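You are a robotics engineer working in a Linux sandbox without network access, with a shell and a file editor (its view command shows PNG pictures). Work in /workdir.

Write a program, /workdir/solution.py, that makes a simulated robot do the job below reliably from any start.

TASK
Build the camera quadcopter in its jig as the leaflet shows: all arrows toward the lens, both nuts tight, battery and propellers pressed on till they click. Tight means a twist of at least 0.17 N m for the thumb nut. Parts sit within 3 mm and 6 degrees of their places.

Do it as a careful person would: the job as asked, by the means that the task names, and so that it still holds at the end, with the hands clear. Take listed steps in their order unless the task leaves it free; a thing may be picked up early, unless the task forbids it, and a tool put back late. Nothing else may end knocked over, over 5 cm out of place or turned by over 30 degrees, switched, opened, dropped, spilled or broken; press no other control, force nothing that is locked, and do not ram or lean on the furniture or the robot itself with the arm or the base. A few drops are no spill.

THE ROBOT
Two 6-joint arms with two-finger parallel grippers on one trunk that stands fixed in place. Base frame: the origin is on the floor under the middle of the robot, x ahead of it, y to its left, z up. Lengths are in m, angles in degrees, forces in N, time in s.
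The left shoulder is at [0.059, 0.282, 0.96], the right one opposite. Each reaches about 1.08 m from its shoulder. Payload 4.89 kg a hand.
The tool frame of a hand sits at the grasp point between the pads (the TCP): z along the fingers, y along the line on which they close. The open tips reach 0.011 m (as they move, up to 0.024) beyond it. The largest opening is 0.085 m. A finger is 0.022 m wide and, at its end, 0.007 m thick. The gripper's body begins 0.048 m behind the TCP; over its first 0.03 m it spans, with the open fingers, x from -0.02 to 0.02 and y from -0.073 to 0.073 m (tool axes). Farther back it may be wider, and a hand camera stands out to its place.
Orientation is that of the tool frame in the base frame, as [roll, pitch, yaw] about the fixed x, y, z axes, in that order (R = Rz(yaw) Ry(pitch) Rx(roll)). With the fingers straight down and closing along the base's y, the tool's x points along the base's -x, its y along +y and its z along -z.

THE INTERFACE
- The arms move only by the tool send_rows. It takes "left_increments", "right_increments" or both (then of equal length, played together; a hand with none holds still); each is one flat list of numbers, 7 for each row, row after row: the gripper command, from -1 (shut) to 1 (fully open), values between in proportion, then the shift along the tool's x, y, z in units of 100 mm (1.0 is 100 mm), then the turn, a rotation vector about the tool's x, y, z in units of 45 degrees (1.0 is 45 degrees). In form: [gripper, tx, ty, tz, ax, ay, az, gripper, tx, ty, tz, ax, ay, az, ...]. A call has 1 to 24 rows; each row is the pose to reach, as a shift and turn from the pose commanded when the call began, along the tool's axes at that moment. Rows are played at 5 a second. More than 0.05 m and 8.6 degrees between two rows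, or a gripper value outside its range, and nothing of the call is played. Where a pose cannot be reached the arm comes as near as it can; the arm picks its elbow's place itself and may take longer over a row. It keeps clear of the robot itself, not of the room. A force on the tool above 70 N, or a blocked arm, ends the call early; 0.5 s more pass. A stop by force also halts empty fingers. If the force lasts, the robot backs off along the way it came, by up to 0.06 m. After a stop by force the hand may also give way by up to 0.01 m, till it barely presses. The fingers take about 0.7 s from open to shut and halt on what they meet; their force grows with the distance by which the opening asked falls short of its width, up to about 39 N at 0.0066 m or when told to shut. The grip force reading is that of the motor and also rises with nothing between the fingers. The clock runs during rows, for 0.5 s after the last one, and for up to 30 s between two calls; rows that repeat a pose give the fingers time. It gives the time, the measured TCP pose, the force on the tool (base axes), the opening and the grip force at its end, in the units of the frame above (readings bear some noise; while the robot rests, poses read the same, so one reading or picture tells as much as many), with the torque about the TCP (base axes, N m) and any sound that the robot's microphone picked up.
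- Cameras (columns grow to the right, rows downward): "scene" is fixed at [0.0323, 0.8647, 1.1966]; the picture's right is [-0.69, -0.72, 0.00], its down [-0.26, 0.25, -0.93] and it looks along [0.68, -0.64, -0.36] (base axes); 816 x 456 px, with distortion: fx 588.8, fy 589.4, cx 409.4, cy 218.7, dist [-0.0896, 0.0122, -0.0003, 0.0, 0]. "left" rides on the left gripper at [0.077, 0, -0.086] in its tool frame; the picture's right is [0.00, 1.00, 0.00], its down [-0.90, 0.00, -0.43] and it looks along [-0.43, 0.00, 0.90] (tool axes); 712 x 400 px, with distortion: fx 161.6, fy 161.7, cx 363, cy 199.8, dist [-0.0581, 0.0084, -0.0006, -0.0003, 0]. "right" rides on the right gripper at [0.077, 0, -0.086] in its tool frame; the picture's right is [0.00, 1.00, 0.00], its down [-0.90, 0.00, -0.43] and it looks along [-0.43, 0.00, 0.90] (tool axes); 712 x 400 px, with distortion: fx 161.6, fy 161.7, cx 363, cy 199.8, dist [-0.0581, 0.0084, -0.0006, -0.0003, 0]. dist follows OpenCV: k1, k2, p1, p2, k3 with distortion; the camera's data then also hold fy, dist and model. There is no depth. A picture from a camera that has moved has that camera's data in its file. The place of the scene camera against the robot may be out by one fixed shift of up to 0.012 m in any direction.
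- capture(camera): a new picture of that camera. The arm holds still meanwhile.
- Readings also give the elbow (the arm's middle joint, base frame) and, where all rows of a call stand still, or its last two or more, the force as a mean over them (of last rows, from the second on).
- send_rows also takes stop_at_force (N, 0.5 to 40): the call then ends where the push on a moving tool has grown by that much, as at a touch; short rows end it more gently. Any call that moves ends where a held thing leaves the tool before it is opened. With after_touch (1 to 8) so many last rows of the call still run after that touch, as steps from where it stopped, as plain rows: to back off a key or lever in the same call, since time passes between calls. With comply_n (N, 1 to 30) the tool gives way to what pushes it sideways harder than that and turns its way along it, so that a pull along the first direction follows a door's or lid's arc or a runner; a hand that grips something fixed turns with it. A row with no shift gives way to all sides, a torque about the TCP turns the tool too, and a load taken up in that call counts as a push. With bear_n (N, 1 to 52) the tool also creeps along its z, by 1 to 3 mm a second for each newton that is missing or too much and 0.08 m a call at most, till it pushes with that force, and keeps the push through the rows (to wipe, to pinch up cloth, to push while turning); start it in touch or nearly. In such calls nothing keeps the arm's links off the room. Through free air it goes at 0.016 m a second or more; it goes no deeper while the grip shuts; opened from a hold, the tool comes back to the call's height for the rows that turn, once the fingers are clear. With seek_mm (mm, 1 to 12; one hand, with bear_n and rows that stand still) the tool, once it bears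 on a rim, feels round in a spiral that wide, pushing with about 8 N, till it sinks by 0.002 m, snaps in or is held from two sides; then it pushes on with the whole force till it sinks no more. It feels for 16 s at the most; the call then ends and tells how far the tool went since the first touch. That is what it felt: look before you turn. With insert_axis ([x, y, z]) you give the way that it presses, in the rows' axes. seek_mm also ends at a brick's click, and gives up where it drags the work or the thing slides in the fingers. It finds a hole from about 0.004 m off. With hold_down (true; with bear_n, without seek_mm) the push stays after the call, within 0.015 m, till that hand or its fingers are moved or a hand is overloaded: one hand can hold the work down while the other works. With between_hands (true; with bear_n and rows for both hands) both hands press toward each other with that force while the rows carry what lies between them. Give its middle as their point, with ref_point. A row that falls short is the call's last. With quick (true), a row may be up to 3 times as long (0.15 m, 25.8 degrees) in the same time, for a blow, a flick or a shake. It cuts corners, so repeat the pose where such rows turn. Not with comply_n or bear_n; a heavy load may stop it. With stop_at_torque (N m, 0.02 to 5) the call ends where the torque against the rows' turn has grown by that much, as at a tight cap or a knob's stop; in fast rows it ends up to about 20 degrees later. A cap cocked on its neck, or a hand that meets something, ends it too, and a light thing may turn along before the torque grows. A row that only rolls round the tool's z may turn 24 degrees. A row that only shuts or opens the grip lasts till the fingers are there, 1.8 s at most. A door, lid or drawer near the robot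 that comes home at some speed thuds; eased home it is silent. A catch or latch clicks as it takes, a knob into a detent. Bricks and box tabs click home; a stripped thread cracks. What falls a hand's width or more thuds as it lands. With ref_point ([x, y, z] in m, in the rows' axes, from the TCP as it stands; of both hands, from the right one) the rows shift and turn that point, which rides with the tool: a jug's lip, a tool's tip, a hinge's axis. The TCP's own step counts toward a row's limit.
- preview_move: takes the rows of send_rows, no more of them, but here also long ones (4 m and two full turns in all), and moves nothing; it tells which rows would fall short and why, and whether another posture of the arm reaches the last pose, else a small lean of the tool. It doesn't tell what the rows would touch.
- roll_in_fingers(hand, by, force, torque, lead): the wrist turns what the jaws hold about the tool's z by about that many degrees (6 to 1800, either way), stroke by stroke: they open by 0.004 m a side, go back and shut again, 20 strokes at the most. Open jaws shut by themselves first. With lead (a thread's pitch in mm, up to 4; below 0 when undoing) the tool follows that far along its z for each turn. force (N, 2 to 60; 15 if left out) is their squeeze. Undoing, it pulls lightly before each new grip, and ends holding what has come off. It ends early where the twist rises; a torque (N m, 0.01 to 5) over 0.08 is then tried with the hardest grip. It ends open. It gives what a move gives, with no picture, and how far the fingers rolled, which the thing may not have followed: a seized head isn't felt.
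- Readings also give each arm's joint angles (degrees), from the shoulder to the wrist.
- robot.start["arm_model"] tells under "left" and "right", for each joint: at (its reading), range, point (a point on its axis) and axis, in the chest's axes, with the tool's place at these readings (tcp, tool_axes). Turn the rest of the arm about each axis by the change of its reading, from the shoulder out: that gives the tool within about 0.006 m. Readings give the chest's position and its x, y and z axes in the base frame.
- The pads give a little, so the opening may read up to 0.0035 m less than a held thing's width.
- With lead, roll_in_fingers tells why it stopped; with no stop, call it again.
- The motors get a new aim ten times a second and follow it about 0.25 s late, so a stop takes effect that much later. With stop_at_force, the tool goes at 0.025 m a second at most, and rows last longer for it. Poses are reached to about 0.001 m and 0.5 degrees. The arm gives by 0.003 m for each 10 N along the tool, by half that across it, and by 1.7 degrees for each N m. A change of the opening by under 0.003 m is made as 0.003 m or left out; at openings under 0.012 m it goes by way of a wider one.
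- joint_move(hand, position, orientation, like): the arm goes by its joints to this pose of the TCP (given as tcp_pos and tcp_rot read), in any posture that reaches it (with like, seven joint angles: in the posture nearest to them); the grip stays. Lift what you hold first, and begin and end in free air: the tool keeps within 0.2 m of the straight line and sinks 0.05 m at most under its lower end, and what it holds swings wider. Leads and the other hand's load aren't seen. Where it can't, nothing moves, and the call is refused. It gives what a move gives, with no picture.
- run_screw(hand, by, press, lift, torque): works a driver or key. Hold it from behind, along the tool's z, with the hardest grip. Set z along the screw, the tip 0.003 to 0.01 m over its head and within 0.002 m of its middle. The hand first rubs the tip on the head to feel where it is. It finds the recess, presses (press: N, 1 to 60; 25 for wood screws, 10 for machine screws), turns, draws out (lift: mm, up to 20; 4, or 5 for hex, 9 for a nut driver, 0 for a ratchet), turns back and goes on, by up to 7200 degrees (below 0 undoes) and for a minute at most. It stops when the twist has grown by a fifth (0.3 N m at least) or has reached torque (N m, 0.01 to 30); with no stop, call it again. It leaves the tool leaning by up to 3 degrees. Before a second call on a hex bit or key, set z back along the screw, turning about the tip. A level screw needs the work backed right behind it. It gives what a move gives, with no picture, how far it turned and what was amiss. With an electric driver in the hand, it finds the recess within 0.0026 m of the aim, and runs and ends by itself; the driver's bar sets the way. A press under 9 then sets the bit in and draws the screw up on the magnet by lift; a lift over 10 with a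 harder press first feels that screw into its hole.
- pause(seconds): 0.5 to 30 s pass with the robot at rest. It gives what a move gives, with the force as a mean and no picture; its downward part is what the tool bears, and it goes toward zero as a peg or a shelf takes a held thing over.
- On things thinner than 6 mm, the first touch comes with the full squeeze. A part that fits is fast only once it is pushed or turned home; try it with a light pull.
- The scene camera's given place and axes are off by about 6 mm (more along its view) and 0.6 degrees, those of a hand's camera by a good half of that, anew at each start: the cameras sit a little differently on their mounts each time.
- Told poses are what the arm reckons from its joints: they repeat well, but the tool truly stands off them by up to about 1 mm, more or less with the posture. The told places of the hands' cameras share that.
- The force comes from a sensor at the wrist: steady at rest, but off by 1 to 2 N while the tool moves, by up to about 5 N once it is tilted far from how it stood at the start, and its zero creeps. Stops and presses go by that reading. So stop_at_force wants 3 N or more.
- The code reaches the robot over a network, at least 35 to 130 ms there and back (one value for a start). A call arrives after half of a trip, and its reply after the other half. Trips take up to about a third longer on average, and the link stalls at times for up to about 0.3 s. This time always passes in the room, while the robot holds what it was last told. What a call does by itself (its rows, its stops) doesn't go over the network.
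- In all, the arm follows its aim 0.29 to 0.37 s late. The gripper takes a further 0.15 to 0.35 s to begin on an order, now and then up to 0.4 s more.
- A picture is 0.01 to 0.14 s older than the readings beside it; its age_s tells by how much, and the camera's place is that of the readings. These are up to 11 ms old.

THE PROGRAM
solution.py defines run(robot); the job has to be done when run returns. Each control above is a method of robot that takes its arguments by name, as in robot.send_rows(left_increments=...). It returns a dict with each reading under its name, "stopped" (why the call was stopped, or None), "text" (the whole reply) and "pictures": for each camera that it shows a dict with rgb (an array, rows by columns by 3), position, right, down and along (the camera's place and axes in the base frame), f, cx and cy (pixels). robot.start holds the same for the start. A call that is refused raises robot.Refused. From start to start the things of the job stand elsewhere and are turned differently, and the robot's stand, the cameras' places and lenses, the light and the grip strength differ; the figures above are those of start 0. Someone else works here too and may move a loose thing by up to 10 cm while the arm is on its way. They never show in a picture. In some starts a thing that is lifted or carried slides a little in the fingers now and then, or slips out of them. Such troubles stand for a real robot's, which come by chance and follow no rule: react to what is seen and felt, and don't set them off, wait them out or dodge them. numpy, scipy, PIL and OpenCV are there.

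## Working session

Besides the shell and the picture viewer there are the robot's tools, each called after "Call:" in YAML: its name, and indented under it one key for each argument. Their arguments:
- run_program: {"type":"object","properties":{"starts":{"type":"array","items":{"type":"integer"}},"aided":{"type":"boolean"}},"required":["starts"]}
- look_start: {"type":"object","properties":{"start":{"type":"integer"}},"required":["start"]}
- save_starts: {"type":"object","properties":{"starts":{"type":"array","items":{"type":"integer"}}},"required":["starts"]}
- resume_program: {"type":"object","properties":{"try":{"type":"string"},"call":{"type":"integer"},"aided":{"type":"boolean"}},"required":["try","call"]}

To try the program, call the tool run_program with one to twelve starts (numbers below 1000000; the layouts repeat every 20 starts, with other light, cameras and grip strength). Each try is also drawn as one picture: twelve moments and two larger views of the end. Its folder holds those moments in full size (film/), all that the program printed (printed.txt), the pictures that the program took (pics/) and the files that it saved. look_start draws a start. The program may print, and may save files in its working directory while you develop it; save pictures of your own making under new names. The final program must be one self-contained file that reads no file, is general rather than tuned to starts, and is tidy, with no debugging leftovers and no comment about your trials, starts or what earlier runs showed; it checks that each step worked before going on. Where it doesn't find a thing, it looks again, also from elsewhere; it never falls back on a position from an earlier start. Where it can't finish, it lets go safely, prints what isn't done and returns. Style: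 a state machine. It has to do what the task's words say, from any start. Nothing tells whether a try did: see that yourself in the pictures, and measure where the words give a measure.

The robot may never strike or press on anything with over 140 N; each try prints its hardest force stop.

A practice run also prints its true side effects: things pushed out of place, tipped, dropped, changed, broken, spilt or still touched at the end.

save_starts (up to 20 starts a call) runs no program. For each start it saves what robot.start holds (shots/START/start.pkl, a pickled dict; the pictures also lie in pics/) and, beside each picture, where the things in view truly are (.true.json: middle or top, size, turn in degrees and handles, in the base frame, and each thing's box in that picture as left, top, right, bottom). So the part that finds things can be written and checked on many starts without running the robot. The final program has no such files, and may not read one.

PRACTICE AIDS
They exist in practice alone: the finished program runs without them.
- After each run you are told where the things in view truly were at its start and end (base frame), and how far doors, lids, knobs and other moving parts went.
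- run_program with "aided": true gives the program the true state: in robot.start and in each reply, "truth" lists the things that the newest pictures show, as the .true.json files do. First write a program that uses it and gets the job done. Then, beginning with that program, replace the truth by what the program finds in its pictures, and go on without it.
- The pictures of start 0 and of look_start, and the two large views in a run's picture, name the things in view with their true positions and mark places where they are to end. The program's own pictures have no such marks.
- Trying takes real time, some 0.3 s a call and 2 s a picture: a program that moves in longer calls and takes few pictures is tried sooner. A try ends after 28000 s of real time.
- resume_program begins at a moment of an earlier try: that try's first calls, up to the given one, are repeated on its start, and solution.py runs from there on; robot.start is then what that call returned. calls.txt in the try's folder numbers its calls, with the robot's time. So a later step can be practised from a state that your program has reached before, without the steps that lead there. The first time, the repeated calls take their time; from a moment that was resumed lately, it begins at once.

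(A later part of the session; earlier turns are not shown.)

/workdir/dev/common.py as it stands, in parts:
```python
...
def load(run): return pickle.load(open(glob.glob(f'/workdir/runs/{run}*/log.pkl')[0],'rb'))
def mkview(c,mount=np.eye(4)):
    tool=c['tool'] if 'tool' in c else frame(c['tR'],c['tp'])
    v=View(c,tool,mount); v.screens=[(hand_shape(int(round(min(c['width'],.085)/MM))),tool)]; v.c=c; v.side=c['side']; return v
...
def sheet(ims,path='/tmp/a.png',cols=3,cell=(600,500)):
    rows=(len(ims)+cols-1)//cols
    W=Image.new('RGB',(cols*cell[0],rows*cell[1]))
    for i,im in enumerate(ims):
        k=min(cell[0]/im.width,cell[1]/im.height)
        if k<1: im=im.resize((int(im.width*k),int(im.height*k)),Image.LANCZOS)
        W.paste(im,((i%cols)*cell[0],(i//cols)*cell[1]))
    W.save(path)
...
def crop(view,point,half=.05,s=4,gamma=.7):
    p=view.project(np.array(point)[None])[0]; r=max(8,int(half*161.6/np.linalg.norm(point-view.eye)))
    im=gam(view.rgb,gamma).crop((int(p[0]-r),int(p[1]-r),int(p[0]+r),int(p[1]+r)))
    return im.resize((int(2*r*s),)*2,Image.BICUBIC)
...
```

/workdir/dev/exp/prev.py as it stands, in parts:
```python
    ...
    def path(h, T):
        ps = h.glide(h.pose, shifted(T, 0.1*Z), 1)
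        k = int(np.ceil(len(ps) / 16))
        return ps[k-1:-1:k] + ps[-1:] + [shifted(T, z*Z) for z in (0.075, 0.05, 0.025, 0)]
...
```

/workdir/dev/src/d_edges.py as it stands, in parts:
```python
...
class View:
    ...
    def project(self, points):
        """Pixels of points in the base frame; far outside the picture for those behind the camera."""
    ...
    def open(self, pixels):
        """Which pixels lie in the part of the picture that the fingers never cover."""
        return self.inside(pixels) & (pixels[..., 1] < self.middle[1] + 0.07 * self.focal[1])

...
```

Call:
run_program:
  starts: [213,214,215,216,217,218,219,220]

```text
start 213: the program ran to its end; ended at 2243 s after 1165 calls; force stops 0; side effects: none; picture: runs/045_start213/film.png
truly, at the start (base frame, m): motor arm middle [0.574, 0.159, 0.762], turned -51.0 degrees; motor arm middle [0.606, 0.012, 0.762], turned 96.0 degrees; motor arm middle [0.586, 0.247, 0.762], turned -2.0 degrees; motor arm middle [0.597, 0.329, 0.762], turned 6.0 degrees; clamp plate middle [0.789, -0.215, 0.763], turned 123.0 degrees; speed controller middle [0.892, -0.446, 0.744], turned 1.0 degrees; flight controller middle [0.724, -0.494, 0.744], turned 17.0 degrees; flight camera middle [0.614, -0.184, 0.751], turned -21.0 degrees; spacer sleeve middle [0.815, -0.45, 0.753], turned -4.0 degrees; spacer sleeve middle [0.643, -0.482, 0.753], turned 129.0 degrees; top deck middle [0.811, -0.34, 0.758], turned -71.0 degrees; green propeller middle [0.853, 0.032, 0.746], turned 68.0 degrees; orange propeller middle [0.774, 0.366, 0.746], turned -173.0 degrees; green propeller middle [0.592, 0.431, 0.746], turned 42.0 degrees; orange propeller middle [0.837, 0.195, 0.754], turned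 139.0 degrees; thumb nut middle [0.668, -0.424, 0.747], turned -76.0 degrees
truly, at the end (base frame, m): motor arm middle [0.773, 0.015, 0.782], turned 36.0 degrees; motor arm middle [0.677, 0.031, 0.79], turned 126.0 degrees; motor arm middle [0.757, -0.082, 0.78], turned -54.0 degrees; motor arm middle [0.66, -0.065, 0.788], turned -146.0 degrees; clamp plate middle [0.705, -0.023, 0.786], turned -99.0 degrees; speed controller middle [0.717, -0.025, 0.781], turned -99.0 degrees; flight controller middle [0.718, -0.025, 0.79], turned -99.0 degrees; flight camera middle [0.648, -0.014, 0.793], turned -99.0 degrees; spacer sleeve middle [0.674, -0.018, 0.793], turned -113.0 degrees; top deck middle [0.71, -0.024, 0.809], turned -100.0 degrees; green propeller middle [0.781, -0.115, 0.791], turned -52.0 degrees; orange propeller middle [0.58, 0.05, 0.746], turned -91.0 degrees; green propeller middle [0.592, 0.431, 0.746], turned 42.0 degrees; orange propeller middle [0.823, -0.015, 0.753], turned 59.0 degrees; thumb nut middle [0.676, -0.019, 0.816], turned -84.0 degrees; thumb nut middle [0.762, -0.034, 0.809], turned -179.0 degrees
Setback in aim: the flight camera slipped out of the fingers
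Setback in aim: the spacer sleeve slipped out of the fingers
Setback in aim: the spacer sleeve slipped out of the fingers
Setback in aim: the top deck slipped out of the fingers
Setback in aim: the battery slipped out of the fingers
Setback in aim: the orange propeller slipped out of the fingers
Setback in take: the fingers met something on their way to the orange propeller
Setback in take: the fingers met something on their way to the orange propeller
Setback in take: the fingers met something on their way to the orange propeller
Setback in take: the fingers met something on their way to the orange propeller
Setback in verify: the orange propeller is not to be seen on its seat
Setback in take: the fingers did not close on the orange propeller as they should
Setback in insert: the orange propeller does not go onto its seat
Setback in verify: the green propeller is not to be seen on its seat
Setback in verify: the orange propeller is not to be seen on its seat
Not fitted: orange propeller, green propeller, orange propeller, green propeller
real 3044 cpu 216 seated 14

start 214: the program ran to its end; ended at 2110 s after 1102 calls; force stops 0; side effects: none; picture: runs/045_start214/film.png
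truly, at the start (base frame, m): motor arm middle [0.686, 0.114, 0.762], turned 15.0 degrees; motor arm middle [0.642, 0.227, 0.762], turned -178.0 degrees; motor arm middle [0.92, 0.479, 0.762], turned -117.0 degrees; motor arm middle [0.633, 0.338, 0.762], turned -30.0 degrees; clamp plate middle [0.822, -0.126, 0.762], turned 73.0 degrees; speed controller middle [0.636, -0.395, 0.744], turned -121.0 degrees; flight controller middle [0.786, -0.376, 0.744], turned -144.0 degrees; flight camera middle [0.641, 0.044, 0.751], turned 82.0 degrees; spacer sleeve middle [0.623, -0.135, 0.753], turned 117.0 degrees; spacer sleeve middle [0.596, -0.082, 0.753], turned 112.0 degrees; top deck middle [0.851, -0.274, 0.758], turned -88.0 degrees; green propeller middle [0.846, 0.128, 0.746], turned 16.0 degrees; orange propeller middle [0.575, 0.137, 0.746], turned -117.0 degrees; green propeller middle [0.758, 0.3, 0.746], turned 107.0 degrees; orange propeller middle [0.986, 0.32, 0.746], turned -161.0 degrees; thumb nut middle [0.695, -0.353, 0.747], turned 70.0 degrees
truly, at the end (base frame, m): motor arm middle [0.828, 0.049, 0.78], turned 45.0 degrees; motor arm middle [0.73, -0.049, 0.78], turned -135.0 degrees; motor arm middle [0.829, -0.049, 0.78], turned -45.0 degrees; motor arm middle [0.731, 0.049, 0.78], turned 135.0 degrees; clamp plate middle [0.768, 0.0, 0.78], turned -90.0 degrees; flight controller middle [0.78, 0.0, 0.785], turned -90.0 degrees; flight camera middle [0.709, 0.0, 0.783], turned -90.0 degrees; top deck middle [0.771, 0.0, 0.803], turned -90.0 degrees; green propeller middle [0.702, 0.077, 0.794], turned -43.0 degrees; orange propeller middle [0.701, -0.078, 0.794], turned -138.0 degrees; green propeller middle [0.857, -0.077, 0.794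], turned 137.0 degrees; orange propeller middle [0.857, 0.077, 0.794], turned -137.0 degrees; thumb nut middle [0.824, 0.0, 0.808], turned 2.0 degrees; thumb nut middle [0.736, 0.0, 0.807], turned 174.0 degrees; yellow battery middle [0.78, 0.0, 0.811], turned -90.0 degrees
Setback in aim: the motor arm slipped out of the fingers
Setback in aim: the motor arm slipped out of the fingers
Setback in aim: the clamp plate slipped out of the fingers
Setback in aim: the spacer sleeve slipped out of the fingers
Setback in aim: the spacer sleeve slipped out of the fingers
Setback in aim: the battery slipped out of the fingers
Setback in aim: the orange propeller slipped out of the fingers
Setback in aim: the green propeller slipped out of the fingers
The quadcopter is built.
real 2666 cpu 247 seated 18

start 215: the program ran to its end; ended at 2435 s after 1352 calls; force stops 0; side effects: none; picture: runs/045_start215/film.png
truly, at the start (base frame, m): motor arm middle [0.499, 0.227, 0.762], turned 20.0 degrees; motor arm middle [0.695, 0.491, 0.762], turned 16.0 degrees; motor arm middle [0.541, 0.301, 0.762], turned -9.0 degrees; motor arm middle [0.51, 0.418, 0.762], turned -25.0 degrees; clamp plate middle [0.714, -0.31, 0.76], turned -100.0 degrees; speed controller middle [0.743, -0.295, 0.744], turned -94.0 degrees; flight controller middle [0.529, -0.353, 0.744], turned -17.0 degrees; flight camera middle [0.585, -0.07, 0.751], turned -148.0 degrees; spacer sleeve middle [0.586, -0.409, 0.753], turned 95.0 degrees; spacer sleeve middle [0.759, -0.408, 0.753], turned 29.0 degrees; top deck middle [0.704, -0.201, 0.758], turned -98.0 degrees; green propeller middle [0.701, 0.183, 0.754], turned 134.0 degrees; orange propeller middle [0.847, 0.38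, 0.746], turned 106.0 degrees; green propeller middle [0.693, 0.355, 0.755], turned -26.0 degrees; orange propeller middle [0.568, 0.166, 0.747], turned 7.0 degrees; thumb nut middle [0.648, -0.026, 0.753], turned -130.0 degrees
truly, at the end (base frame, m): motor arm middle [0.58, 0.099, 0.78], turned 136.0 degrees; motor arm middle [0.581, 0.001, 0.78], turned -135.0 degrees; motor arm middle [0.679, 0.002, 0.78], turned -44.0 degrees; motor arm middle [0.678, 0.099, 0.78], turned 45.0 degrees; clamp plate middle [0.618, 0.05, 0.78], turned -90.0 degrees; flight camera middle [0.559, 0.05, 0.783], turned -90.0 degrees; top deck middle [0.621, 0.05, 0.803], turned -90.0 degrees; green propeller middle [0.708, -0.026, 0.794], turned 139.0 degrees; orange propeller middle [0.707, 0.128, 0.794], turned -137.0 degrees; green propeller middle [0.551, 0.127, 0.794], turned -42.0 degrees; orange propeller middle [0.552, -0.027, 0.794], turned 42.0 degrees; thumb nut middle [0.586, 0.05, 0.807], turned 67.0 degrees; yellow battery middle [0.629, 0.051, 0.811], turned -90.0 degrees
Setback in aim: the motor arm slipped out of the fingers
Setback in aim: the motor arm slipped out of the fingers
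Setback in aim: the clamp plate slipped out of the fingers
Setback in aim: the spacer sleeve slipped out of the fingers
Setback in aim: the top deck slipped out of the fingers
Setback in insert: the top deck does not go onto its seat
Setback in aim: the green propeller slipped out of the fingers
The quadcopter is built.
real 3030 cpu 327 seated 18

start 216: the program ran to its end; ended at 2519 s after 1365 calls; force stops 0; side effects: cq base was pushed out of place; picture: runs/045_start216/film.png
truly, at the start (base frame, m): motor arm middle [0.588, 0.084, 0.762], turned 76.0 degrees; motor arm middle [0.917, 0.247, 0.762], turned -179.0 degrees; motor arm middle [0.648, 0.364, 0.762], turned -90.0 degrees; motor arm middle [0.571, 0.296, 0.762], turned 74.0 degrees; clamp plate middle [0.845, -0.03, 0.757], turned -172.0 degrees; speed controller middle [0.839, -0.474, 0.744], turned -104.0 degrees; flight controller middle [0.721, -0.409, 0.744], turned 46.0 degrees; flight camera middle [0.59, -0.35, 0.751], turned -8.0 degrees; spacer sleeve middle [0.561, -0.081, 0.753], turned 138.0 degrees; spacer sleeve middle [0.926, -0.386, 0.753], turned 138.0 degrees; top deck middle [0.763, -0.282, 0.758], turned -114.0 degrees; green propeller middle [0.744, 0.088, 0.752], turned -137.0 degrees; orange propeller middle [0.721, 0.264, 0.754], turned -125.0 degrees; green propeller middle [0.904, 0.363, 0.746], turned -162.0 degrees; orange propeller middle [0.697, -0.106, 0.752], turned 112.0 degrees; thumb nut middle [0.585, -0.479, 0.747], turned 152.0 degrees
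truly, at the end (base frame, m): motor arm middle [0.672, 0.196, 0.765], turned 43.0 degrees; motor arm middle [0.569, 0.103, 0.773], turned -138.0 degrees; motor arm middle [0.575, 0.2, 0.765], turned 132.0 degrees; motor arm middle [0.669, 0.1, 0.773], turned -45.0 degrees; clamp plate middle [0.609, 0.15, 0.769], turned -93.0 degrees; speed controller middle [0.621, 0.15, 0.766], turned -93.0 degrees; flight controller middle [0.621, 0.151, 0.775], turned -93.0 degrees; flight camera middle [0.551, 0.153, 0.772], turned -92.0 degrees; spacer sleeve middle [0.665, 0.148, 0.774], turned 100.0 degrees; spacer sleeve middle [0.577, 0.152, 0.774], turned 135.0 degrees; top deck middle [0.613, 0.152, 0.792], turned -92.0 degrees; green propeller middle [0.649, 0.079, 0.764], turned -44.0 degrees; orange propeller middle [0.701, 0.225, 0.777], turned -140.0 degrees; green propeller middle [0.609, 0.093, 0.749], turned 61.0 degrees; orange propeller middle [0.539, 0.078, 0.79], turned -141.0 degrees; thumb nut middle [0.577, 0.153, 0.797], turned -19.0 degrees
Setback in aim: the spacer sleeve slipped out of the fingers
Setback in aim: the thumb nut slipped out of the fingers
Setback in aim: the orange propeller slipped out of the fingers
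Setback in take: the fingers did not close on the orange propeller as they should
Setback in aim: the green propeller slipped out of the fingers
Setback in take: there is no clear way for the left hand
Setback in verify: the green propeller has not gone home on its seat
Setback in take: the fingers did not close on the green propeller as they should
Setback in verify: the green propeller has not gone home on its seat
Setback in verify: the green propeller has not gone home on its seat
Setback in verify: the green propeller has not gone home on its seat
Setback in verify: the green propeller has not gone home on its seat
Setback in verify: the green propeller is not to be seen on its seat
Setback in verify: the orange propeller is not to be seen on its seat
Not fitted: orange propeller, green propeller
real 3411 cpu 288 seated 16

start 217: the program ran to its end; ended at 1510 s after 994 calls; force stops 0; side effects: none; picture: runs/045_start217/film.png
truly, at the start (base frame, m): motor arm middle [0.471, 0.116, 0.762], turned 1.0 degrees; motor arm middle [0.828, 0.483, 0.762], turned 162.0 degrees; motor arm middle [0.497, 0.416, 0.762], turned 89.0 degrees; motor arm middle [0.477, 0.565, 0.762], turned -25.0 degrees; clamp plate middle [0.753, 0.039, 0.756], turned 14.0 degrees; speed controller middle [0.522, -0.364, 0.744], turned -16.0 degrees; flight controller middle [0.624, -0.228, 0.744], turned 23.0 degrees; flight camera middle [0.614, -0.346, 0.751], turned 93.0 degrees; spacer sleeve middle [0.799, -0.157, 0.753], turned -174.0 degrees; spacer sleeve middle [0.775, -0.083, 0.753], turned -5.0 degrees; top deck middle [0.666, -0.152, 0.758], turned -93.0 degrees; green propeller middle [0.661, 0.422, 0.754], turned 153.0 degrees; orange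 propeller middle [0.768, 0.36, 0.746], turned -87.0 degrees; green propeller middle [0.552, 0.254, 0.746], turned 46.0 degrees; orange propeller middle [0.68, 0.209, 0.748], turned 37.0 degrees; thumb nut middle [0.664, -0.366, 0.747], turned -57.0 degrees
truly, at the end (base frame, m): motor arm middle [0.679, 0.051, 0.78], turned -45.0 degrees; motor arm middle [0.581, 0.05, 0.78], turned -134.0 degrees; motor arm middle [0.679, 0.149, 0.78], turned 45.0 degrees; motor arm middle [0.643, 0.114, 0.77], turned 91.0 degrees; clamp plate middle [0.46, 0.22, 0.752], turned 0.0 degrees; speed controller middle [0.522, -0.364, 0.744], turned -16.0 degrees; flight controller middle [0.624, -0.228, 0.744], turned 23.0 degrees; flight camera middle [0.614, -0.346, 0.751], turned 93.0 degrees; spacer sleeve middle [0.799, -0.157, 0.753], turned -174.0 degrees; spacer sleeve middle [0.775, -0.083, 0.753], turned -5.0 degrees; top deck middle [0.666, -0.152, 0.758], turned -93.0 degrees; green propeller middle [0.661, 0.422, 0.754], turned 153.0 degrees; orange propeller middle [0.768, 0.36, 0.746], turned -87.0 degrees; green propeller middle [0.552, 0.254, 0.746], turned 46.0 degrees; orange propeller middle [0.481, 0.06, 0.746], turned -92.0 degrees; thumb nut middle [0.664, -0.366, 0.747], turned -57.0 degrees
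Setback in aim: the motor arm slipped out of the fingers
Not fitted: motor arm, clamp plate, speed controller, flight camera, flight controller, spacer sleeve, spacer sleeve, top deck, thumb nut, thumb nut, battery, orange propeller, green propeller, orange propeller, green propeller
real 1829 cpu 396 seated 3

start 218: the program ran to its end; ended at 1702 s after 844 calls; force stops 0; side effects: none; picture: runs/045_start218/film.png
truly, at the start (base frame, m): motor arm middle [0.787, 0.301, 0.762], turned -83.0 degrees; motor arm middle [1.061, 0.349, 0.762], turned -68.0 degrees; motor arm middle [0.68, 0.239, 0.762], turned 70.0 degrees; motor arm middle [0.734, 0.4, 0.762], turned -3.0 degrees; clamp plate middle [0.908, -0.402, 0.757], turned 92.0 degrees; speed controller middle [0.999, -0.378, 0.744], turned -17.0 degrees; flight controller middle [0.785, -0.357, 0.744], turned -65.0 degrees; flight camera middle [0.713, -0.06, 0.751], turned 67.0 degrees; spacer sleeve middle [0.641, -0.002, 0.753], turned -2.0 degrees; spacer sleeve middle [0.729, -0.31, 0.753], turned 175.0 degrees; top deck middle [0.867, -0.219, 0.758], turned -105.0 degrees; green propeller middle [0.763, 0.459, 0.746], turned -177.0 degrees; orange propeller middle [0.938, 0.539, 0.746], turned -33.0 degrees; green propeller middle [0.977, 0.094, 0.746], turned 120.0 degrees; orange propeller middle [0.979, 0.259, 0.746], turned 108.0 degrees; thumb nut middle [0.659, 0.146, 0.747], turned 94.0 degrees
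truly, at the end (base frame, m): motor arm middle [0.88, 0.098, 0.78], turned 44.0 degrees; motor arm middle [0.782, 0.1, 0.78], turned 134.0 degrees; motor arm middle [0.879, 0.001, 0.78], turned -44.0 degrees; motor arm middle [0.781, 0.002, 0.78], turned -136.0 degrees; clamp plate middle [0.819, 0.05, 0.78], turned -91.0 degrees; speed controller middle [0.831, 0.051, 0.776], turned -90.0 degrees; flight controller middle [0.831, 0.051, 0.785], turned -90.0 degrees; flight camera middle [0.76, 0.051, 0.783], turned -91.0 degrees; top deck middle [0.822, 0.05, 0.803], turned -90.0 degrees; green propeller middle [0.908, -0.027, 0.794], turned 138.0 degrees; orange propeller middle [0.751, -0.026, 0.794], turned 41.0 degrees; green propeller middle [0.753, 0.129, 0.794], turned 136.0 degrees; orange propeller middle [0.909, 0.126, 0.794], turned -138.0 degrees; thumb nut middle [0.874, 0.05, 0.808], turned -7.0 degrees; thumb nut middle [0.786, 0.05, 0.807], turned -45.0 degrees; yellow battery middle [0.83, 0.05, 0.811], turned 89.0 degrees
Setback in aim: the motor arm slipped out of the fingers
Setback in aim: the motor arm slipped out of the fingers
Setback in aim: the motor arm slipped out of the fingers
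Setback in aim: the battery slipped out of the fingers
The quadcopter is built.
real 2341 cpu 148 seated 18

start 219: the program ran to its end; ended at 2114 s after 1106 calls; force stops 0; side effects: none; picture: runs/045_start219/film.png
truly, at the start (base frame, m): motor arm middle [0.67, 0.212, 0.762], turned -106.0 degrees; motor arm middle [0.741, 0.329, 0.762], turned 1.0 degrees; motor arm middle [0.705, 0.395, 0.762], turned 15.0 degrees; motor arm middle [0.728, 0.502, 0.762], turned -108.0 degrees; clamp plate middle [0.859, -0.331, 0.752], turned 124.0 degrees; speed controller middle [0.676, -0.305, 0.744], turned -37.0 degrees; flight controller middle [0.706, 0.01, 0.744], turned 82.0 degrees; flight camera middle [0.658, 0.065, 0.751], turned -93.0 degrees; spacer sleeve middle [0.804, 0.001, 0.759], turned 139.0 degrees; spacer sleeve middle [0.636, -0.043, 0.753], turned -177.0 degrees; top deck middle [0.907, -0.177, 0.758], turned -66.0 degrees; green propeller middle [0.952, 0.269, 0.746], turned 101.0 degrees; orange propeller middle [0.879, 0.57, 0.746], turned -51.0 degrees; green propeller middle [0.853, 0.434, 0.754], turned 86.0 degrees; orange propeller middle [0.833, 0.209, 0.748], turned 41.0 degrees; thumb nut middle [0.632, -0.146, 0.747], turned 79.0 degrees
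truly, at the end (base frame, m): motor arm middle [0.781, 0.149, 0.78], turned 135.0 degrees; motor arm middle [0.879, 0.052, 0.78], turned -44.0 degrees; motor arm middle [0.879, 0.149, 0.78], turned 45.0 degrees; motor arm middle [0.781, 0.051, 0.78], turned -134.0 degrees; clamp plate middle [0.818, 0.101, 0.78], turned -90.0 degrees; speed controller middle [0.83, 0.1, 0.776], turned -90.0 degrees; flight controller middle [0.83, 0.1, 0.785], turned -90.0 degrees; flight camera middle [0.759, 0.101, 0.783], turned -90.0 degrees; top deck middle [0.822, 0.1, 0.803], turned -91.0 degrees; green propeller middle [0.753, 0.178, 0.794], turned 137.0 degrees; orange propeller middle [0.908, 0.177, 0.794], turned 43.0 degrees; green propeller middle [0.908, 0.023, 0.794], turned -42.0 degrees; orange propeller middle [0.752, 0.022, 0.794], turned 43.0 degrees; thumb nut middle [0.874, 0.1, 0.808], turned -56.0 degrees; thumb nut middle [0.786, 0.1, 0.807], turned 30.0 degrees; yellow battery middle [0.83, 0.1, 0.811], turned -91.0 degrees
Setback in aim: the motor arm slipped out of the fingers
Setback in aim: the flight controller slipped out of the fingers
Setback in aim: the top deck slipped out of the fingers
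Setback in insert: the top deck does not go onto its seat
Setback in aim: the thumb nut slipped out of the fingers
Setback in aim: the orange propeller slipped out of the fingers
Setback in aim: the green propeller slipped out of the fingers
Setback in aim: the orange propeller slipped out of the fingers
The quadcopter is built.
real 2661 cpu 186 seated 18

start 220: the program ran to its end; ended at 1727 s after 929 calls; force stops 0; side effects: none; picture: runs/045_start220/film.png
truly, at the start (base frame, m): motor arm middle [0.564, 0.206, 0.762], turned -89.0 degrees; motor arm middle [0.672, 0.632, 0.762], turned -78.0 degrees; motor arm middle [0.699, 0.506, 0.762], turned 14.0 degrees; motor arm middle [1.008, 0.491, 0.762], turned -77.0 degrees; clamp plate middle [0.726, -0.008, 0.757], turned -165.0 degrees; speed controller middle [0.817, -0.247, 0.744], turned -168.0 degrees; flight controller middle [0.724, -0.244, 0.744], turned -64.0 degrees; flight camera middle [0.638, 0.113, 0.751], turned 145.0 degrees; spacer sleeve middle [0.7, -0.238, 0.762], turned -23.0 degrees; spacer sleeve middle [0.94, -0.287, 0.753], turned -16.0 degrees; top deck middle [0.843, -0.102, 0.758], turned -78.0 degrees; green propeller middle [0.697, 0.338, 0.746], turned 8.0 degrees; orange propeller middle [0.625, 0.228, 0.746], turned -104.0 degrees; green propeller middle [0.799, 0.241, 0.752], turned -143.0 degrees; orange propeller middle [0.639, 0.378, 0.746], turned 2.0 degrees; thumb nut middle [0.614, 0.017, 0.747], turned -61.0 degrees
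truly, at the end (base frame, m): motor arm middle [0.73, 0.101, 0.78], turned -136.0 degrees; motor arm middle [0.829, 0.199, 0.78], turned 45.0 degrees; motor arm middle [0.828, 0.101, 0.78], turned -45.0 degrees; motor arm middle [0.731, 0.2, 0.78], turned 135.0 degrees; clamp plate middle [0.768, 0.15, 0.78], turned -90.0 degrees; speed controller middle [0.78, 0.15, 0.776], turned -90.0 degrees; flight controller middle [0.78, 0.15, 0.785], turned 0.0 degrees; flight camera middle [0.709, 0.15, 0.783], turned -90.0 degrees; top deck middle [0.771, 0.15, 0.803], turned -90.0 degrees; green propeller middle [0.702, 0.228, 0.794], turned -42.0 degrees; orange propeller middle [0.701, 0.073, 0.794], turned -139.0 degrees; green propeller middle [0.857, 0.073, 0.794], turned 137.0 degrees; orange propeller middle [0.857, 0.227, 0.794], turned 43.0 degrees; thumb nut middle [0.824, 0.15, 0.808], turned -143.0 degrees; thumb nut middle [0.736, 0.15, 0.807], turned -101.0 degrees; yellow battery middle [0.78, 0.15, 0.811], turned 90.0 degrees
Setback in aim: the motor arm slipped out of the fingers
Setback in aim: the motor arm slipped out of the fingers
Setback in aim: the motor arm slipped out of the fingers
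Setback in aim: the flight controller slipped out of the fingers
Setback in aim: the battery slipped out of the fingers
The quadcopter is built.
real 2230 cpu 142 seated 18
```

```bash
cd /workdir; grep -n "STRESS" runs/045_start220/log.txt; awk '/STRESS drop flight contr/{p=1} p{print; n++} n>75{exit}' runs/045_start220/log.txt | cut -c1-200
```

```text
68:STRESS drop motor arm [84.7  80.76 65.  ]
144:STRESS drop motor arm [ 37.64  35.91 100.  ]
369:STRESS drop flight controller [ 13.05 -34.51  90.  ]
599:STRESS drop battery [ -2.63  36.64 119.02]
STRESS drop flight controller [ 13.05 -34.51  90.  ]
SETBACK the flight controller slipped out of the fingers
== recover t=712 call=462 cpu=89
   > 463 pause {'seconds': 1} 
== choose t=724 call=473 cpu=90
CHECKPOINT 473 seated 7
== examine t=724 call=473 cpu=90
lag [ 1.92 -1.08 -2.04] [0.01 0.14 0.15] [-0.4  0.3  0.3]
lag [ 1.52 -0.88 -2.14] [ 0.14 -0.01  0.15] [-0.4  0.6  0.2]
lag [1.29 0.5  1.93] [-0.03 -0.1  -0.02] [0.6 0.4 0.8]
lag [1.19 0.6  2.03] [-0.03 -0.1  -0.02] [0.3 0.5 0.2]
rummage flight controller [(2.6, 0.56, 1278, 0), (2.6, 0.57, 1278, 0), (2.59, 0.57, 1277, 0), (2.59, 0.57, 1276, 0)]
examined flight controller [776.55 231.64 751.08] 0.38 0.56 5
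== choose t=741 call=488 cpu=97
CHECKPOINT 488 seated 7
choose flight controller fit left 2.38 0 [0.78 0.23 0.75] [0.78 0.15 0.81] tilts [0. 0. 0. 0.]
== inspect t=741 call=488 cpu=97
remeasure flight controller 2 [0.59, 0.59, 0.59, 0.59] [  0.29   0.45   0.6   -0.59  -1.74 179.92] 1.09
grounded 0.29
== choose t=753 call=492 cpu=97
choose flight controller fit left 0.37 0 [0.78 0.23 0.75] [0.78 0.15 0.81] tilts [1. 0. 1. 0.]
== take t=753 call=492 cpu=97
down [0.63 0.3  0.21 0.21 0.02 0.09] [-0.3 -0.3  0.5]
shut 40.4 40.2 [-0.5 -0.2  0.7] 35.7
hold [ 0.9   0.1   0.38  0.14 -0.01 -0.14] sight [ 1.42  0.12 -0.25  0.14  0.41 -0.15] 0.48
== aim t=766 call=498 cpu=98
slide [ 0.07  0.01 -0.18  0.01  0.51  0.02] px 0.11 [0.58 0.47 0.12 0.46 0.45 0.35 0.48 0.27 0.27]
seat [ 0.33 -0.16  0.2   0.    0.    0.21] 0.63
== insert t=771 call=502 cpu=98
   > 504 send_rows {'stop_at_force': 4} stopped in row 14 (left hand): F
felt [ 0.45  0.29  0.37  0.06 -0.43  0.01] [0.1 0.2 1.4]
== release t=777 call=504 cpu=98
== verify t=779 call=506 cpu=98
seat [ 0.16 -0.06  0.03  0.    0.    0.24] 0.62
verify [ 0.57 -0.04  0.21 -0.   -0.04  0.  ] 0.45 [0.45 0.47 0.45 0.45 0.45]
== record t=782 call=510 cpu=99
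== choose t=782 call=510 cpu=99
CHECKPOINT 510 seated 8
choose spacer sleeve fit left 2.02 0 [0.61 0.09 0.75] [0.83 0.15 0.81] tilts [0. 0. 0. 0.]
== inspect t=782 call=510 cpu=99
remeasure spacer sleeve 2 [0.8] [-0.32  0.31 -0.   -0.    0.    5.13] 0.0
grounded -0.0
== choose t=786 call=514 cpu=99
choose spacer sleeve fit left 0.02 0 [0.61 0.09 0.75] [0.83 0.15 0.81] tilts [0. 0. 0. 0.]
== take t=786 call=514 cpu=99
down [-0.61  0.44  0.49 -0.23  0.22 -0.12] [0.2 0.  0.2]
shut 12.8 12.7 [ 0.4 -0.1  0.8] 36.1
hold [-0.06  0.1  -0.03 -0.    0.01 -0.  ] sight [ 0.44  0.13 -0.84 -0.03  0.02 -0.  ] 0.73
== aim t=794 call=519 cpu=99
slide [ 0.03 -0.   -0.12  0.   -0.51  0.  ] px 0.11 [0.92 0.75 0.42 0.77 0.75 0.42 0.76 0.74 0.73]
seat [0.74 0.05 0.11 0.   0.   0.28] 0.49
== insert t=799 call=523 cpu=100
   > 525 send_rows {'stop_at_force': 4} stopped in row 13 (left hand): F
felt [-0.03 -0.15 29.52 -0.03 -0.08 -0.2 ] [ 0.3 -0.2 -0.2]
   > 526 send_rows {'bear_n': 8, 'seek_mm': 3} the left tool went since the first touch: [-0.0016, -0.0007, -0.0289] | stopped in row 3 (left hand): it sank and bears again, or is held from two sides;
sought [-1.33 -0.85  0.42  0.2  -0.06 -0.2 ] [0.2 0.2 1.1]
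   > 527 send_rows {'stop_at_force': 4} stopped in row 3 (left hand): F
felt [-1.33 -0.85  0.42  0.2  -0.06 -0.2 ] [ 0.6 -0.1  0.8]
== release t=811 call=527 cpu=100
== verify t=813 call=529 cpu=100
seat [-0.01 -0.07  0.18  0.    0.    0.5 ] 0.47
verify [-0.45 -0.43  0.02 -0.02  0.02 -0.  ] 0.55 [0.55 0.59]
== record t=817 call=533 cpu=100
== choose t=817 call=533 cpu=100
CHECKPOINT 533 seated 9
choose spacer sleeve fit right 2.93 0 [ 0.94 -0.29  0.75] [0.74 0.15 0.81] tilts [0. 0. 0. 0.]
== inspect t=817 call=533 cpu=100
lag [ 1.1 -0.1  2.7] [0.13 0.29 0.15] [ 0.7  0.1 -0.3]
lag [ 0.6 -0.2  2.6] [0.06 0.22 0.25] [ 0.4  0.4 -0.4]
remeasure spacer sleeve 2 [0.71] [ 0.11 -0.16  0.    0.   -0.    2.13] 0.0
grounded 0.0
== choose t=828 call=540 cpu=101
choose spacer sleeve fit right 0.94 0 [ 0.94 -0.29  0.75] [0.74 0.15 0.81] tilts [0. 0. 0. 0.]
== take t=828 call=540 cpu=101
down [ 0.47  0.28  0.23  0.1  -0.02  0.04] [-0.8  0.1  0.3]
shut 12.8 12.7 [-0.1 -0.3  0.4] 35.2
```

```bash
cd /workdir; export OMP_NUM_THREADS=1; cat dev/shown.py; python - <<'E'
import pickle
S=pickle.load(open('/workdir/runs/045_start220/shown.pkl','rb'))
R=pickle.load(open('/workdir/runs/045_start220/log.pkl','rb'))
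print([(i,r['tag'][0]) for i,r in enumerate(R) if r['tag'][1]=='flight controller'])
E
```

```text
"""shown.py run [tag words] : overlays recorded by show()"""
import sys; sys.path[:0]=['/workdir/dev']
from common import *
from types import SimpleNamespace as NS
d=glob.glob(f'/workdir/runs/{sys.argv[1]}*/')[0]; R=pickle.load(open(d+'log.pkl','rb')); S=pickle.load(open(d+'shown.pkl','rb'))
words=[w for w in sys.argv[2:] if not w[0].isdigit()]; rng=[w for w in sys.argv[2:] if w[0].isdigit()]
S=[s for s in S if all(any(x in str(s[1]) for x in w.split('|')) for w in words)]
if rng: a,b=map(int,rng[0].split('-')); S=[s for s in S if a<=s[0]<=b]
ims=[]
for n,tag,px,nr,off,w in S[:24]:
    if not len(px): continue
    v=NS(rgb=R[n]['rgb'],size=np.array([712,400])); k=max(1.5,min(6,450/(np.ptp(px,axis=0).max()+24)))
    im=overlay(v,[NS(pixels=px,normal=nr,offset=off,weight=w)],k); ImageDraw.Draw(im).text((2,2),f'{n} {tag}',fill='yellow'); ims.append(im)
cols=4 if len(ims)<=12 else 6
sheet(ims,cols=cols,cell=(1800//cols,1500//cols)); print(len(S))
[(149, 'inspect'), (150, 'inspect'), (151, 'take'), (152, 'recover'), (153, 'recover'), (154, 'recover'), (155, 'recover'), (156, 'examine'), (157, 'examine'), (158, 'examine'), (159, 'examine'), (160, 'examine'), (161, 'inspect'), (162, 'inspect'), (163, 'take'), (164, 'aim'), (165, 'aim'), (166, 'verify'), (167, 'verify')]
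```

```bash
cd /workdir; export OMP_NUM_THREADS=1; cat > /tmp/crop.py <<'E'
"""crop.py RUN x y z half n1 n2 ... : raw crops round a point"""
import sys; sys.path[:0]=['/workdir/dev']
from t_rum import *
run=sys.argv[1]; P=np.array(list(map(float,sys.argv[2:5]))); half=float(sys.argv[5]); R=load(run); ims=[]
for n in map(int,sys.argv[6:]):
    v=mkview(R[n],R[n]['mount']); c=v.project(P); r=half*v.focal[0]/np.linalg.norm(v.eye-P)
    im=Image.fromarray(np.asarray(R[n]['rgb'])).crop((int(c[0]-r),int(c[1]-r),int(c[0]+r),int(c[1]+r))).resize((400,400),Image.BICUBIC)
    ImageDraw.Draw(im).text((2,2),f"{n} {R[n]['tag']}",fill='yellow'); ims.append(im)
sheet(ims,cols=min(4,len(ims)),cell=(400,400))
E
python /tmp/crop.py 045_start220 0.7765 0.2316 0.752 0.045 156 157 158 159 160 161 162 163; cp /tmp/a.png /tmp/b.png; python /tmp/crop.py 045_start220 0.724 -0.244 0.748 0.045 149 150 151
```

```text
(no output)
```

View /tmp/b.png

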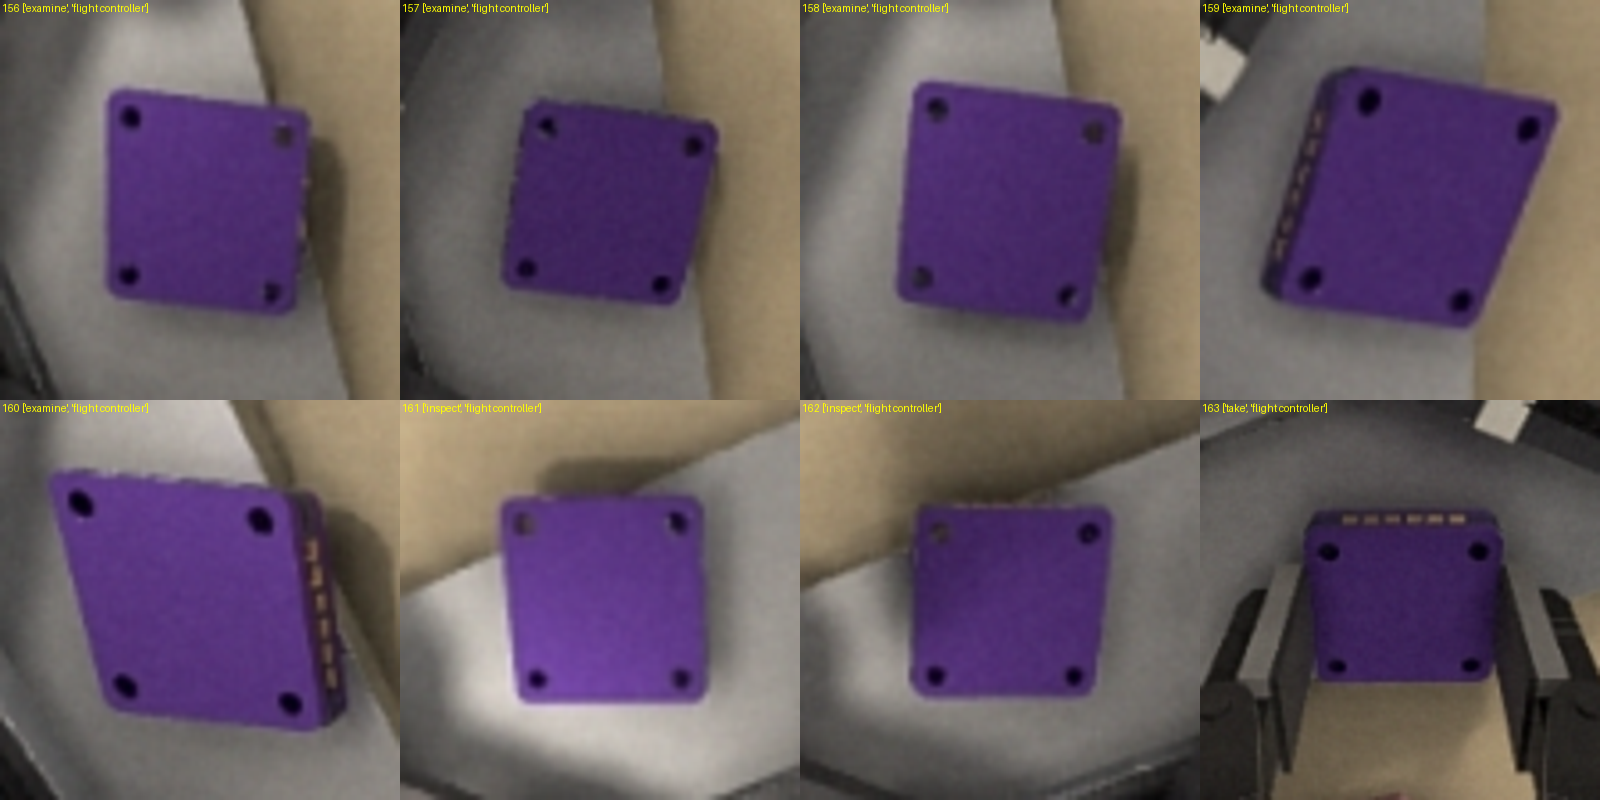

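View /tmp/a.png

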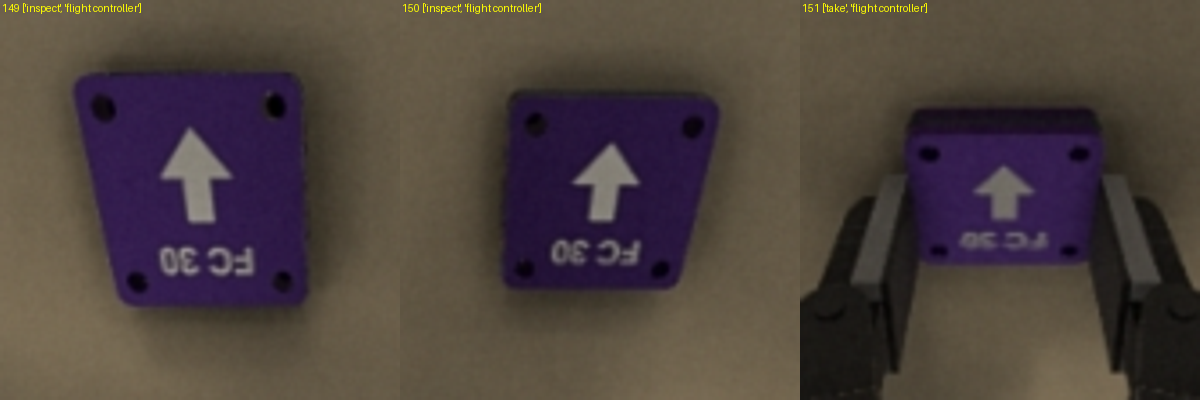

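```bash
cd /workdir; awk '/STRESS drop orange/{p=1} p' runs/045_start213/log.txt | grep -v "^lag\|^grounded\|CHECKP\|^== choose" | cut -c1-210 | head -120
```

```text
STRESS drop orange propeller [ 11.11  61.1  121.38]
SETBACK the orange propeller slipped out of the fingers
== recover t=1799 call=914 cpu=141
   > 915 pause {'seconds': 1} 
rummage orange propeller [(2.37, 0.65, 357, 157), (1.91, 0.56, 312, 19), (1.88, 0.57, 319, 156), (1.67, 0.62, 287, 30)]
== examine t=1815 call=926 cpu=147
rummage orange propeller [(2.65, 0.82, 883, 156), (2.64, 0.82, 884, 157), (2.63, 0.83, 883, 155), (2.63, 0.81, 886, 157)]
examined orange propeller [ 741.67 -126.07  757.25] 155.98 0.82 5
choose orange propeller relay right 16.72 0 [ 0.74 -0.13  0.76] [ 0.55 -0.11  0.8 ] tilts [156.  80.  37.  55.]
== inspect t=1834 call=937 cpu=157
remeasure orange propeller 3 [0.87] [ 0.12  0.33  0.3  -0.44 -0.91 -0.21] 156.19
choose orange propeller relay right 14.32 0 [ 0.74 -0.13  0.76] [0.57 0.05 0.8 ] tilts [156.  80.  36.  55.]
== take t=1848 call=943 cpu=158
down [-0.39  0.44  0.7  -0.01 -0.03  0.11] [0.3 0.5 2.6]
shut 13.6 14.0 [0.5 0.5 2.5] 33.8
hold [-0.07  0.06 -0.06 -0.57 -0.52  0.51] sight [ 0.01  0.06 -0.24 -0.58 -0.99  0.51] 0.62
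== set_down t=1858 call=948 cpu=158
slide [ -0.75  -0.26  -0.58  -0.08 -11.44   0.1 ] px 2.43 [0.36 0.2  0.14 0.3  0.29 0.27 0.15 0.14 0.12]
set [-0.01  0.62 -3.56 -0.08 -0.12  0.1 ] [-3.9 -1.2  2.9]
== examine t=1869 call=953 cpu=159
rummage orange propeller [(2.78, 0.76, 942, 0), (2.78, 0.76, 942, 0), (2.78, 0.76, 942, 0), (2.78, 0.76, 942, 0)]
examined orange propeller [614.53  65.87 746.14] 0.0 0.76 5
choose orange propeller fit right 2.71 0 [0.61 0.07 0.75] [0.81 0.03 0.82] tilts [0. 0. 0. 0.]
== inspect t=1887 call=966 cpu=165
remeasure orange propeller 2 [0.75] [ 0.32 -0.14  0.   -0.    0.    0.12] 0.0
choose orange propeller fit right 0.76 0 [0.61 0.07 0.75] [0.81 0.03 0.82] tilts [0. 0. 0. 0.]
== take t=1904 call=973 cpu=165
   > 975 send_rows {'stop_at_force': 4} stopped in row 7 (right hand): F
down [ 0.34  0.47  4.83  0.22  0.05 -0.35] [ 0.1 -0.2  1.6]
SETBACK the fingers met something on their way to the orange propeller
== recover t=1908 call=975 cpu=166
   > 976 pause {'seconds': 1} 
choose orange propeller fit left 2.77 0 [0.61 0.07 0.75] [0.81 0.03 0.82] tilts [0. 0. 0. 0.]
== inspect t=1911 call=977 cpu=166
remeasure orange propeller 2 [0.73] [-0.07  0.48 -0.   -0.    0.   -0.27] 0.0
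choose orange propeller fit left 0.74 0 [0.61 0.07 0.75] [0.81 0.03 0.82] tilts [0. 0. 0. 0.]
== take t=1928 call=985 cpu=168
   > 987 send_rows {'stop_at_force': 4} stopped in row 7 (left hand): F
down [ 0.06  0.01  5.2  -0.15 -0.17  0.22] [-0.4  0.2  3.2]
SETBACK the fingers met something on their way to the orange propeller
== recover t=1932 call=987 cpu=168
   > 988 pause {'seconds': 1} 
choose orange propeller fit right 5.23 0 [0.61 0.07 0.75] [0.81 0.03 0.82] tilts [0. 0. 0. 0.]
== inspect t=1935 call=989 cpu=168
remeasure orange propeller 2 [0.75] [-0.   -0.59  0.    0.   -0.    0.22] 0.0
choose orange propeller fit right 3.25 0 [0.61 0.07 0.75] [0.81 0.03 0.82] tilts [0. 0. 0. 0.]
== take t=1949 call=996 cpu=169
   > 998 send_rows {'stop_at_force': 4} stopped in row 7 (right hand): F
down [-0.19  0.69  3.83 -0.08 -0.29  0.3 ] [-0.8 -0.9  1.5]
SETBACK the fingers met something on their way to the orange propeller
== recover t=1953 call=998 cpu=169
   > 999 pause {'seconds': 1} 
choose orange propeller fit left 5.26 0 [0.61 0.07 0.75] [0.81 0.03 0.82] tilts [0. 0. 0. 0.]
== inspect t=1956 call=1000 cpu=169
remeasure orange propeller 2 [0.74] [ 0.01  0.31 -0.    0.    0.   -0.14] 0.0
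choose orange propeller fit left 3.25 0 [0.61 0.07 0.75] [0.81 0.03 0.82] tilts [0. 0. 0. 0.]
== take t=1973 call=1008 cpu=171
   > 1010 send_rows {'stop_at_force': 4} stopped in row 7 (left hand): F
down [ 0.15  0.59  3.8   0.05 -0.22  0.14] [-0.4 -0.4  3. ]
SETBACK the fingers met something on their way to the orange propeller
== recover t=1977 call=1010 cpu=171
   > 1011 pause {'seconds': 1} 
choose orange propeller fit left 6.06 24 [0.61 0.07 0.75] [0.8  0.02 0.82] tilts [ 0.  0. 24. 24.]
== inspect t=1980 call=1012 cpu=171
remeasure orange propeller 2 [0.72] [ 0.19  0.13 -0.   -0.    0.   -0.07] 0.0
choose orange propeller fit left 4.06 24 [0.61 0.07 0.75] [0.8  0.02 0.82] tilts [ 0.  0. 24. 24.]
== take t=1984 call=1016 cpu=171
down [ 0.05  0.56  0.4  -0.19 -0.33 -0.43] [1.2 0.7 0.2]
shut 13.2 14.0 [1.6 0.4 0.1] 33.8
hold [-0.03 -0.19 -0.02 -0.01 -0.01 -0.59] sight [ 0.1  -0.15 -0.94 -0.04 -0.22 -0.68] 0.52
== aim t=1992 call=1021 cpu=171
slide [-0.81  0.02  1.15 -0.02 -0.26 -0.06] px 0.17 [0.86 0.7  0.7  0.71 0.7  0.69 0.67 0.69 0.7 ]
seat [-4.56 -0.67  0.04  0.   -0.    1.06] 0.08
== insert t=2001 call=1026 cpu=172
   > 1028 send_rows {'stop_at_force': 4} stopped in row 8 (left hand): F
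felt [-0.97  0.41 13.09 -0.23 -0.1   0.13] [-1.5 -0.8  2.5]
   > 1029 send_rows {'bear_n': 8, 'seek_mm': 3} the left tool went since the first touch: [-0.0015, -0.0018, -0.0064] | stopped in row 3 (left hand): it sank and bears again, or is held from two sides; the comm
sought [-1.87 -1.29 -0.01  0.3  -1.13 -0.23] [-0.2 -0.3  3. ]
   > 1030 send_rows {'stop_at_force': 4} stopped in row 2 (left hand): F
felt [-1.87 -1.39  0.19  0.3  -1.13 -0.23] [ 0.5 -0.1  3. ]
== push t=2015 call=1030 cpu=172
   > 1031 send_rows {'stop_at_force': 26} stopped in row 15 (left hand): F
pushed [-2.67 -1.59 -4.11  0.12 -1.32 -0.16] 0
== release t=2018 call=1031 cpu=172
== verify t=2021 call=1033 cpu=172
seat [-1.81 -0.07  0.04  0.   -0.    0.39] 0.15
verify [-1.66 -1.14  0.91  2.67  1.5   1.98] 0.07 [0.04 0.07]
SETBACK the orange propeller is not to be seen on its seat
== recover t=2033 call=1045 cpu=173
   > 1046 pause {'seconds': 1} 
== examine t=2035 call=1046 cpu=173
rummage orange propeller [(2.64, 0.68, 618, 152), (2.64, 0.67, 616, 152), (2.63, 0.68, 616, 152), (2.63, 0.67, 617, 152)]
examined orange propeller [810.19  -3.71 762.13] 151.95 0.68 5
choose orange propeller relay right 18.16 0 [ 0.81 -0.    0.76] [ 0.58 -0.08  0.82] tilts [152.  80.   6.  70.]
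== inspect t=2045 call=1056 cpu=183
remeasure orange propeller 3 [0.75] [-0.12 -0.39 -0.15  0.64  0.2  -0.09] 151.94
choose orange propeller relay right 16.18 0 [ 0.81 -0.    0.76] [ 0.58 -0.08  0.82] tilts [152.  80.   7.  70.]
== take t=2069 call=1065 cpu=185
down [-0.43  0.06  0.01 -0.01 -0.09 -0.04] [-1.3  0.2  0.6]
shut 2.0 15.8 [-0.4  0.3  2.3] 27.1
SETBACK the fingers did not close on the orange propeller as they should
== recover t=2076 call=1068 cpu=185
   > 1069 pause {'seconds': 1} 
choose orange propeller relay left 18.76 0 [ 0.81 -0.    0.76] [0.58 0.1  0.82] tilts [152.  80.   7.  70.]
== inspect t=2080 call=1071 cpu=187
remeasure orange propeller 3 [0.1] [ 3.47 -6.06  8.39  2.57 20.83 -5.11] 131.72
rummage orange propeller [(2.57, 0.47, 672, 5), (1.35, 0.37, 422, 8), (0.91, 0.34, 370, 8), (0.91, 0.39, 275, 107)]
== examine t=2112 call=1090 cpu=196
rummage orange propeller [(2.61, 0.7, 838, 1), (2.61, 0.7, 838, 1), (2.6, 0.7, 839, 1), (2.6, 0.7, 839, 2)]
examined orange propeller [ 639.05 -103.41  799.65] 1.46 0.7 5
choose orange propeller fit right 3.03 0 [ 0.64 -0.1   0.8 ] [0.81 0.03 0.81] tilts [1. 0. 1. 0.]
== inspect t=2131 call=1101 cpu=202
remeasure orange propeller 3 [0.74] [ 0.03 -0.08  2.47 -0.01  0.05 -0.02] 1.48
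choose orange propeller fit right 1.06 0 [ 0.64 -0.1   0.8 ] [0.81 0.03 0.81] tilts [1. 0. 1. 0.]
== take t=2141 call=1107 cpu=202
down [ 0.54 -0.08 -0.21  0.23 -0.07 -0.32] [0.  0.2 0.7]
shut 13.6 14.0 [-0.8  0.5  0.4] 34.2
hold [-0.19  0.14 -0.53  0.27 -1.85 -0.03] sight [ 0.18  0.15 -1.62  0.27 -1.1  -0.03] 0.61
   > 1112 send_rows {'stop_at_force': 6} heard: pop
== aim t=2148 call=1112 cpu=202
```

```bash
cd /workdir; export OMP_NUM_THREADS=1; cat > /tmp/tags.py <<'E'
import pickle,sys,itertools,glob
R=pickle.load(open(glob.glob(f'/workdir/runs/{sys.argv[1]}*/')[0]+'log.pkl','rb')); a=int(sys.argv[2]) if len(sys.argv)>2 else 0
print(' '.join(f"{g[0]}-{g[-1]}:{t[0]}/{(t[1] or '')[:3]}" for t,g in ((t,list(g)) for t,g in itertools.groupby(range(a,len(R)),lambda i:tuple(R[i]['tag'])))))
E
python /tmp/tags.py 045_start213 220
```

```text
220-220:aim/thu 221-222:verify/thu 223-224:inspect/bat 225-225:take/bat 226-229:recover/bat 230-235:examine/bat 236-238:inspect/bat 239-239:take/bat 240-240:set_down/bat 241-247:examine/bat 248-249:inspect/bat 250-250:take/bat 251-252:aim/bat 253-254:verify/bat 255-256:inspect/ora 257-257:take/ora 258-259:aim/ora 260-263:verify/ora 264-265:inspect/gre 266-266:take/gre 267-268:aim/gre 269-274:verify/gre 275-276:inspect/ora 277-277:take/ora 278-281:recover/ora 282-286:examine/ora 287-289:inspect/ora 290-290:take/ora 291-291:set_down/ora 292-296:examine/ora 297-306:inspect/ora 307-307:take/ora 308-309:aim/ora 310-315:verify/ora 316-320:examine/ora 321-330:inspect/ora 331-335:examine/ora 336-338:inspect/ora 339-339:take/ora 340-343:aim/ora 344-344:set_down/ora 345-350:verify/gre 351-356:verify/ora
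```

```bash
cd /workdir; export OMP_NUM_THREADS=1; python /tmp/crop.py 045_start213 0.73 -0.07 0.77 0.15 278 281 282 286 287 289 290 291 292 296 297 308
```

```text
(no output)
```

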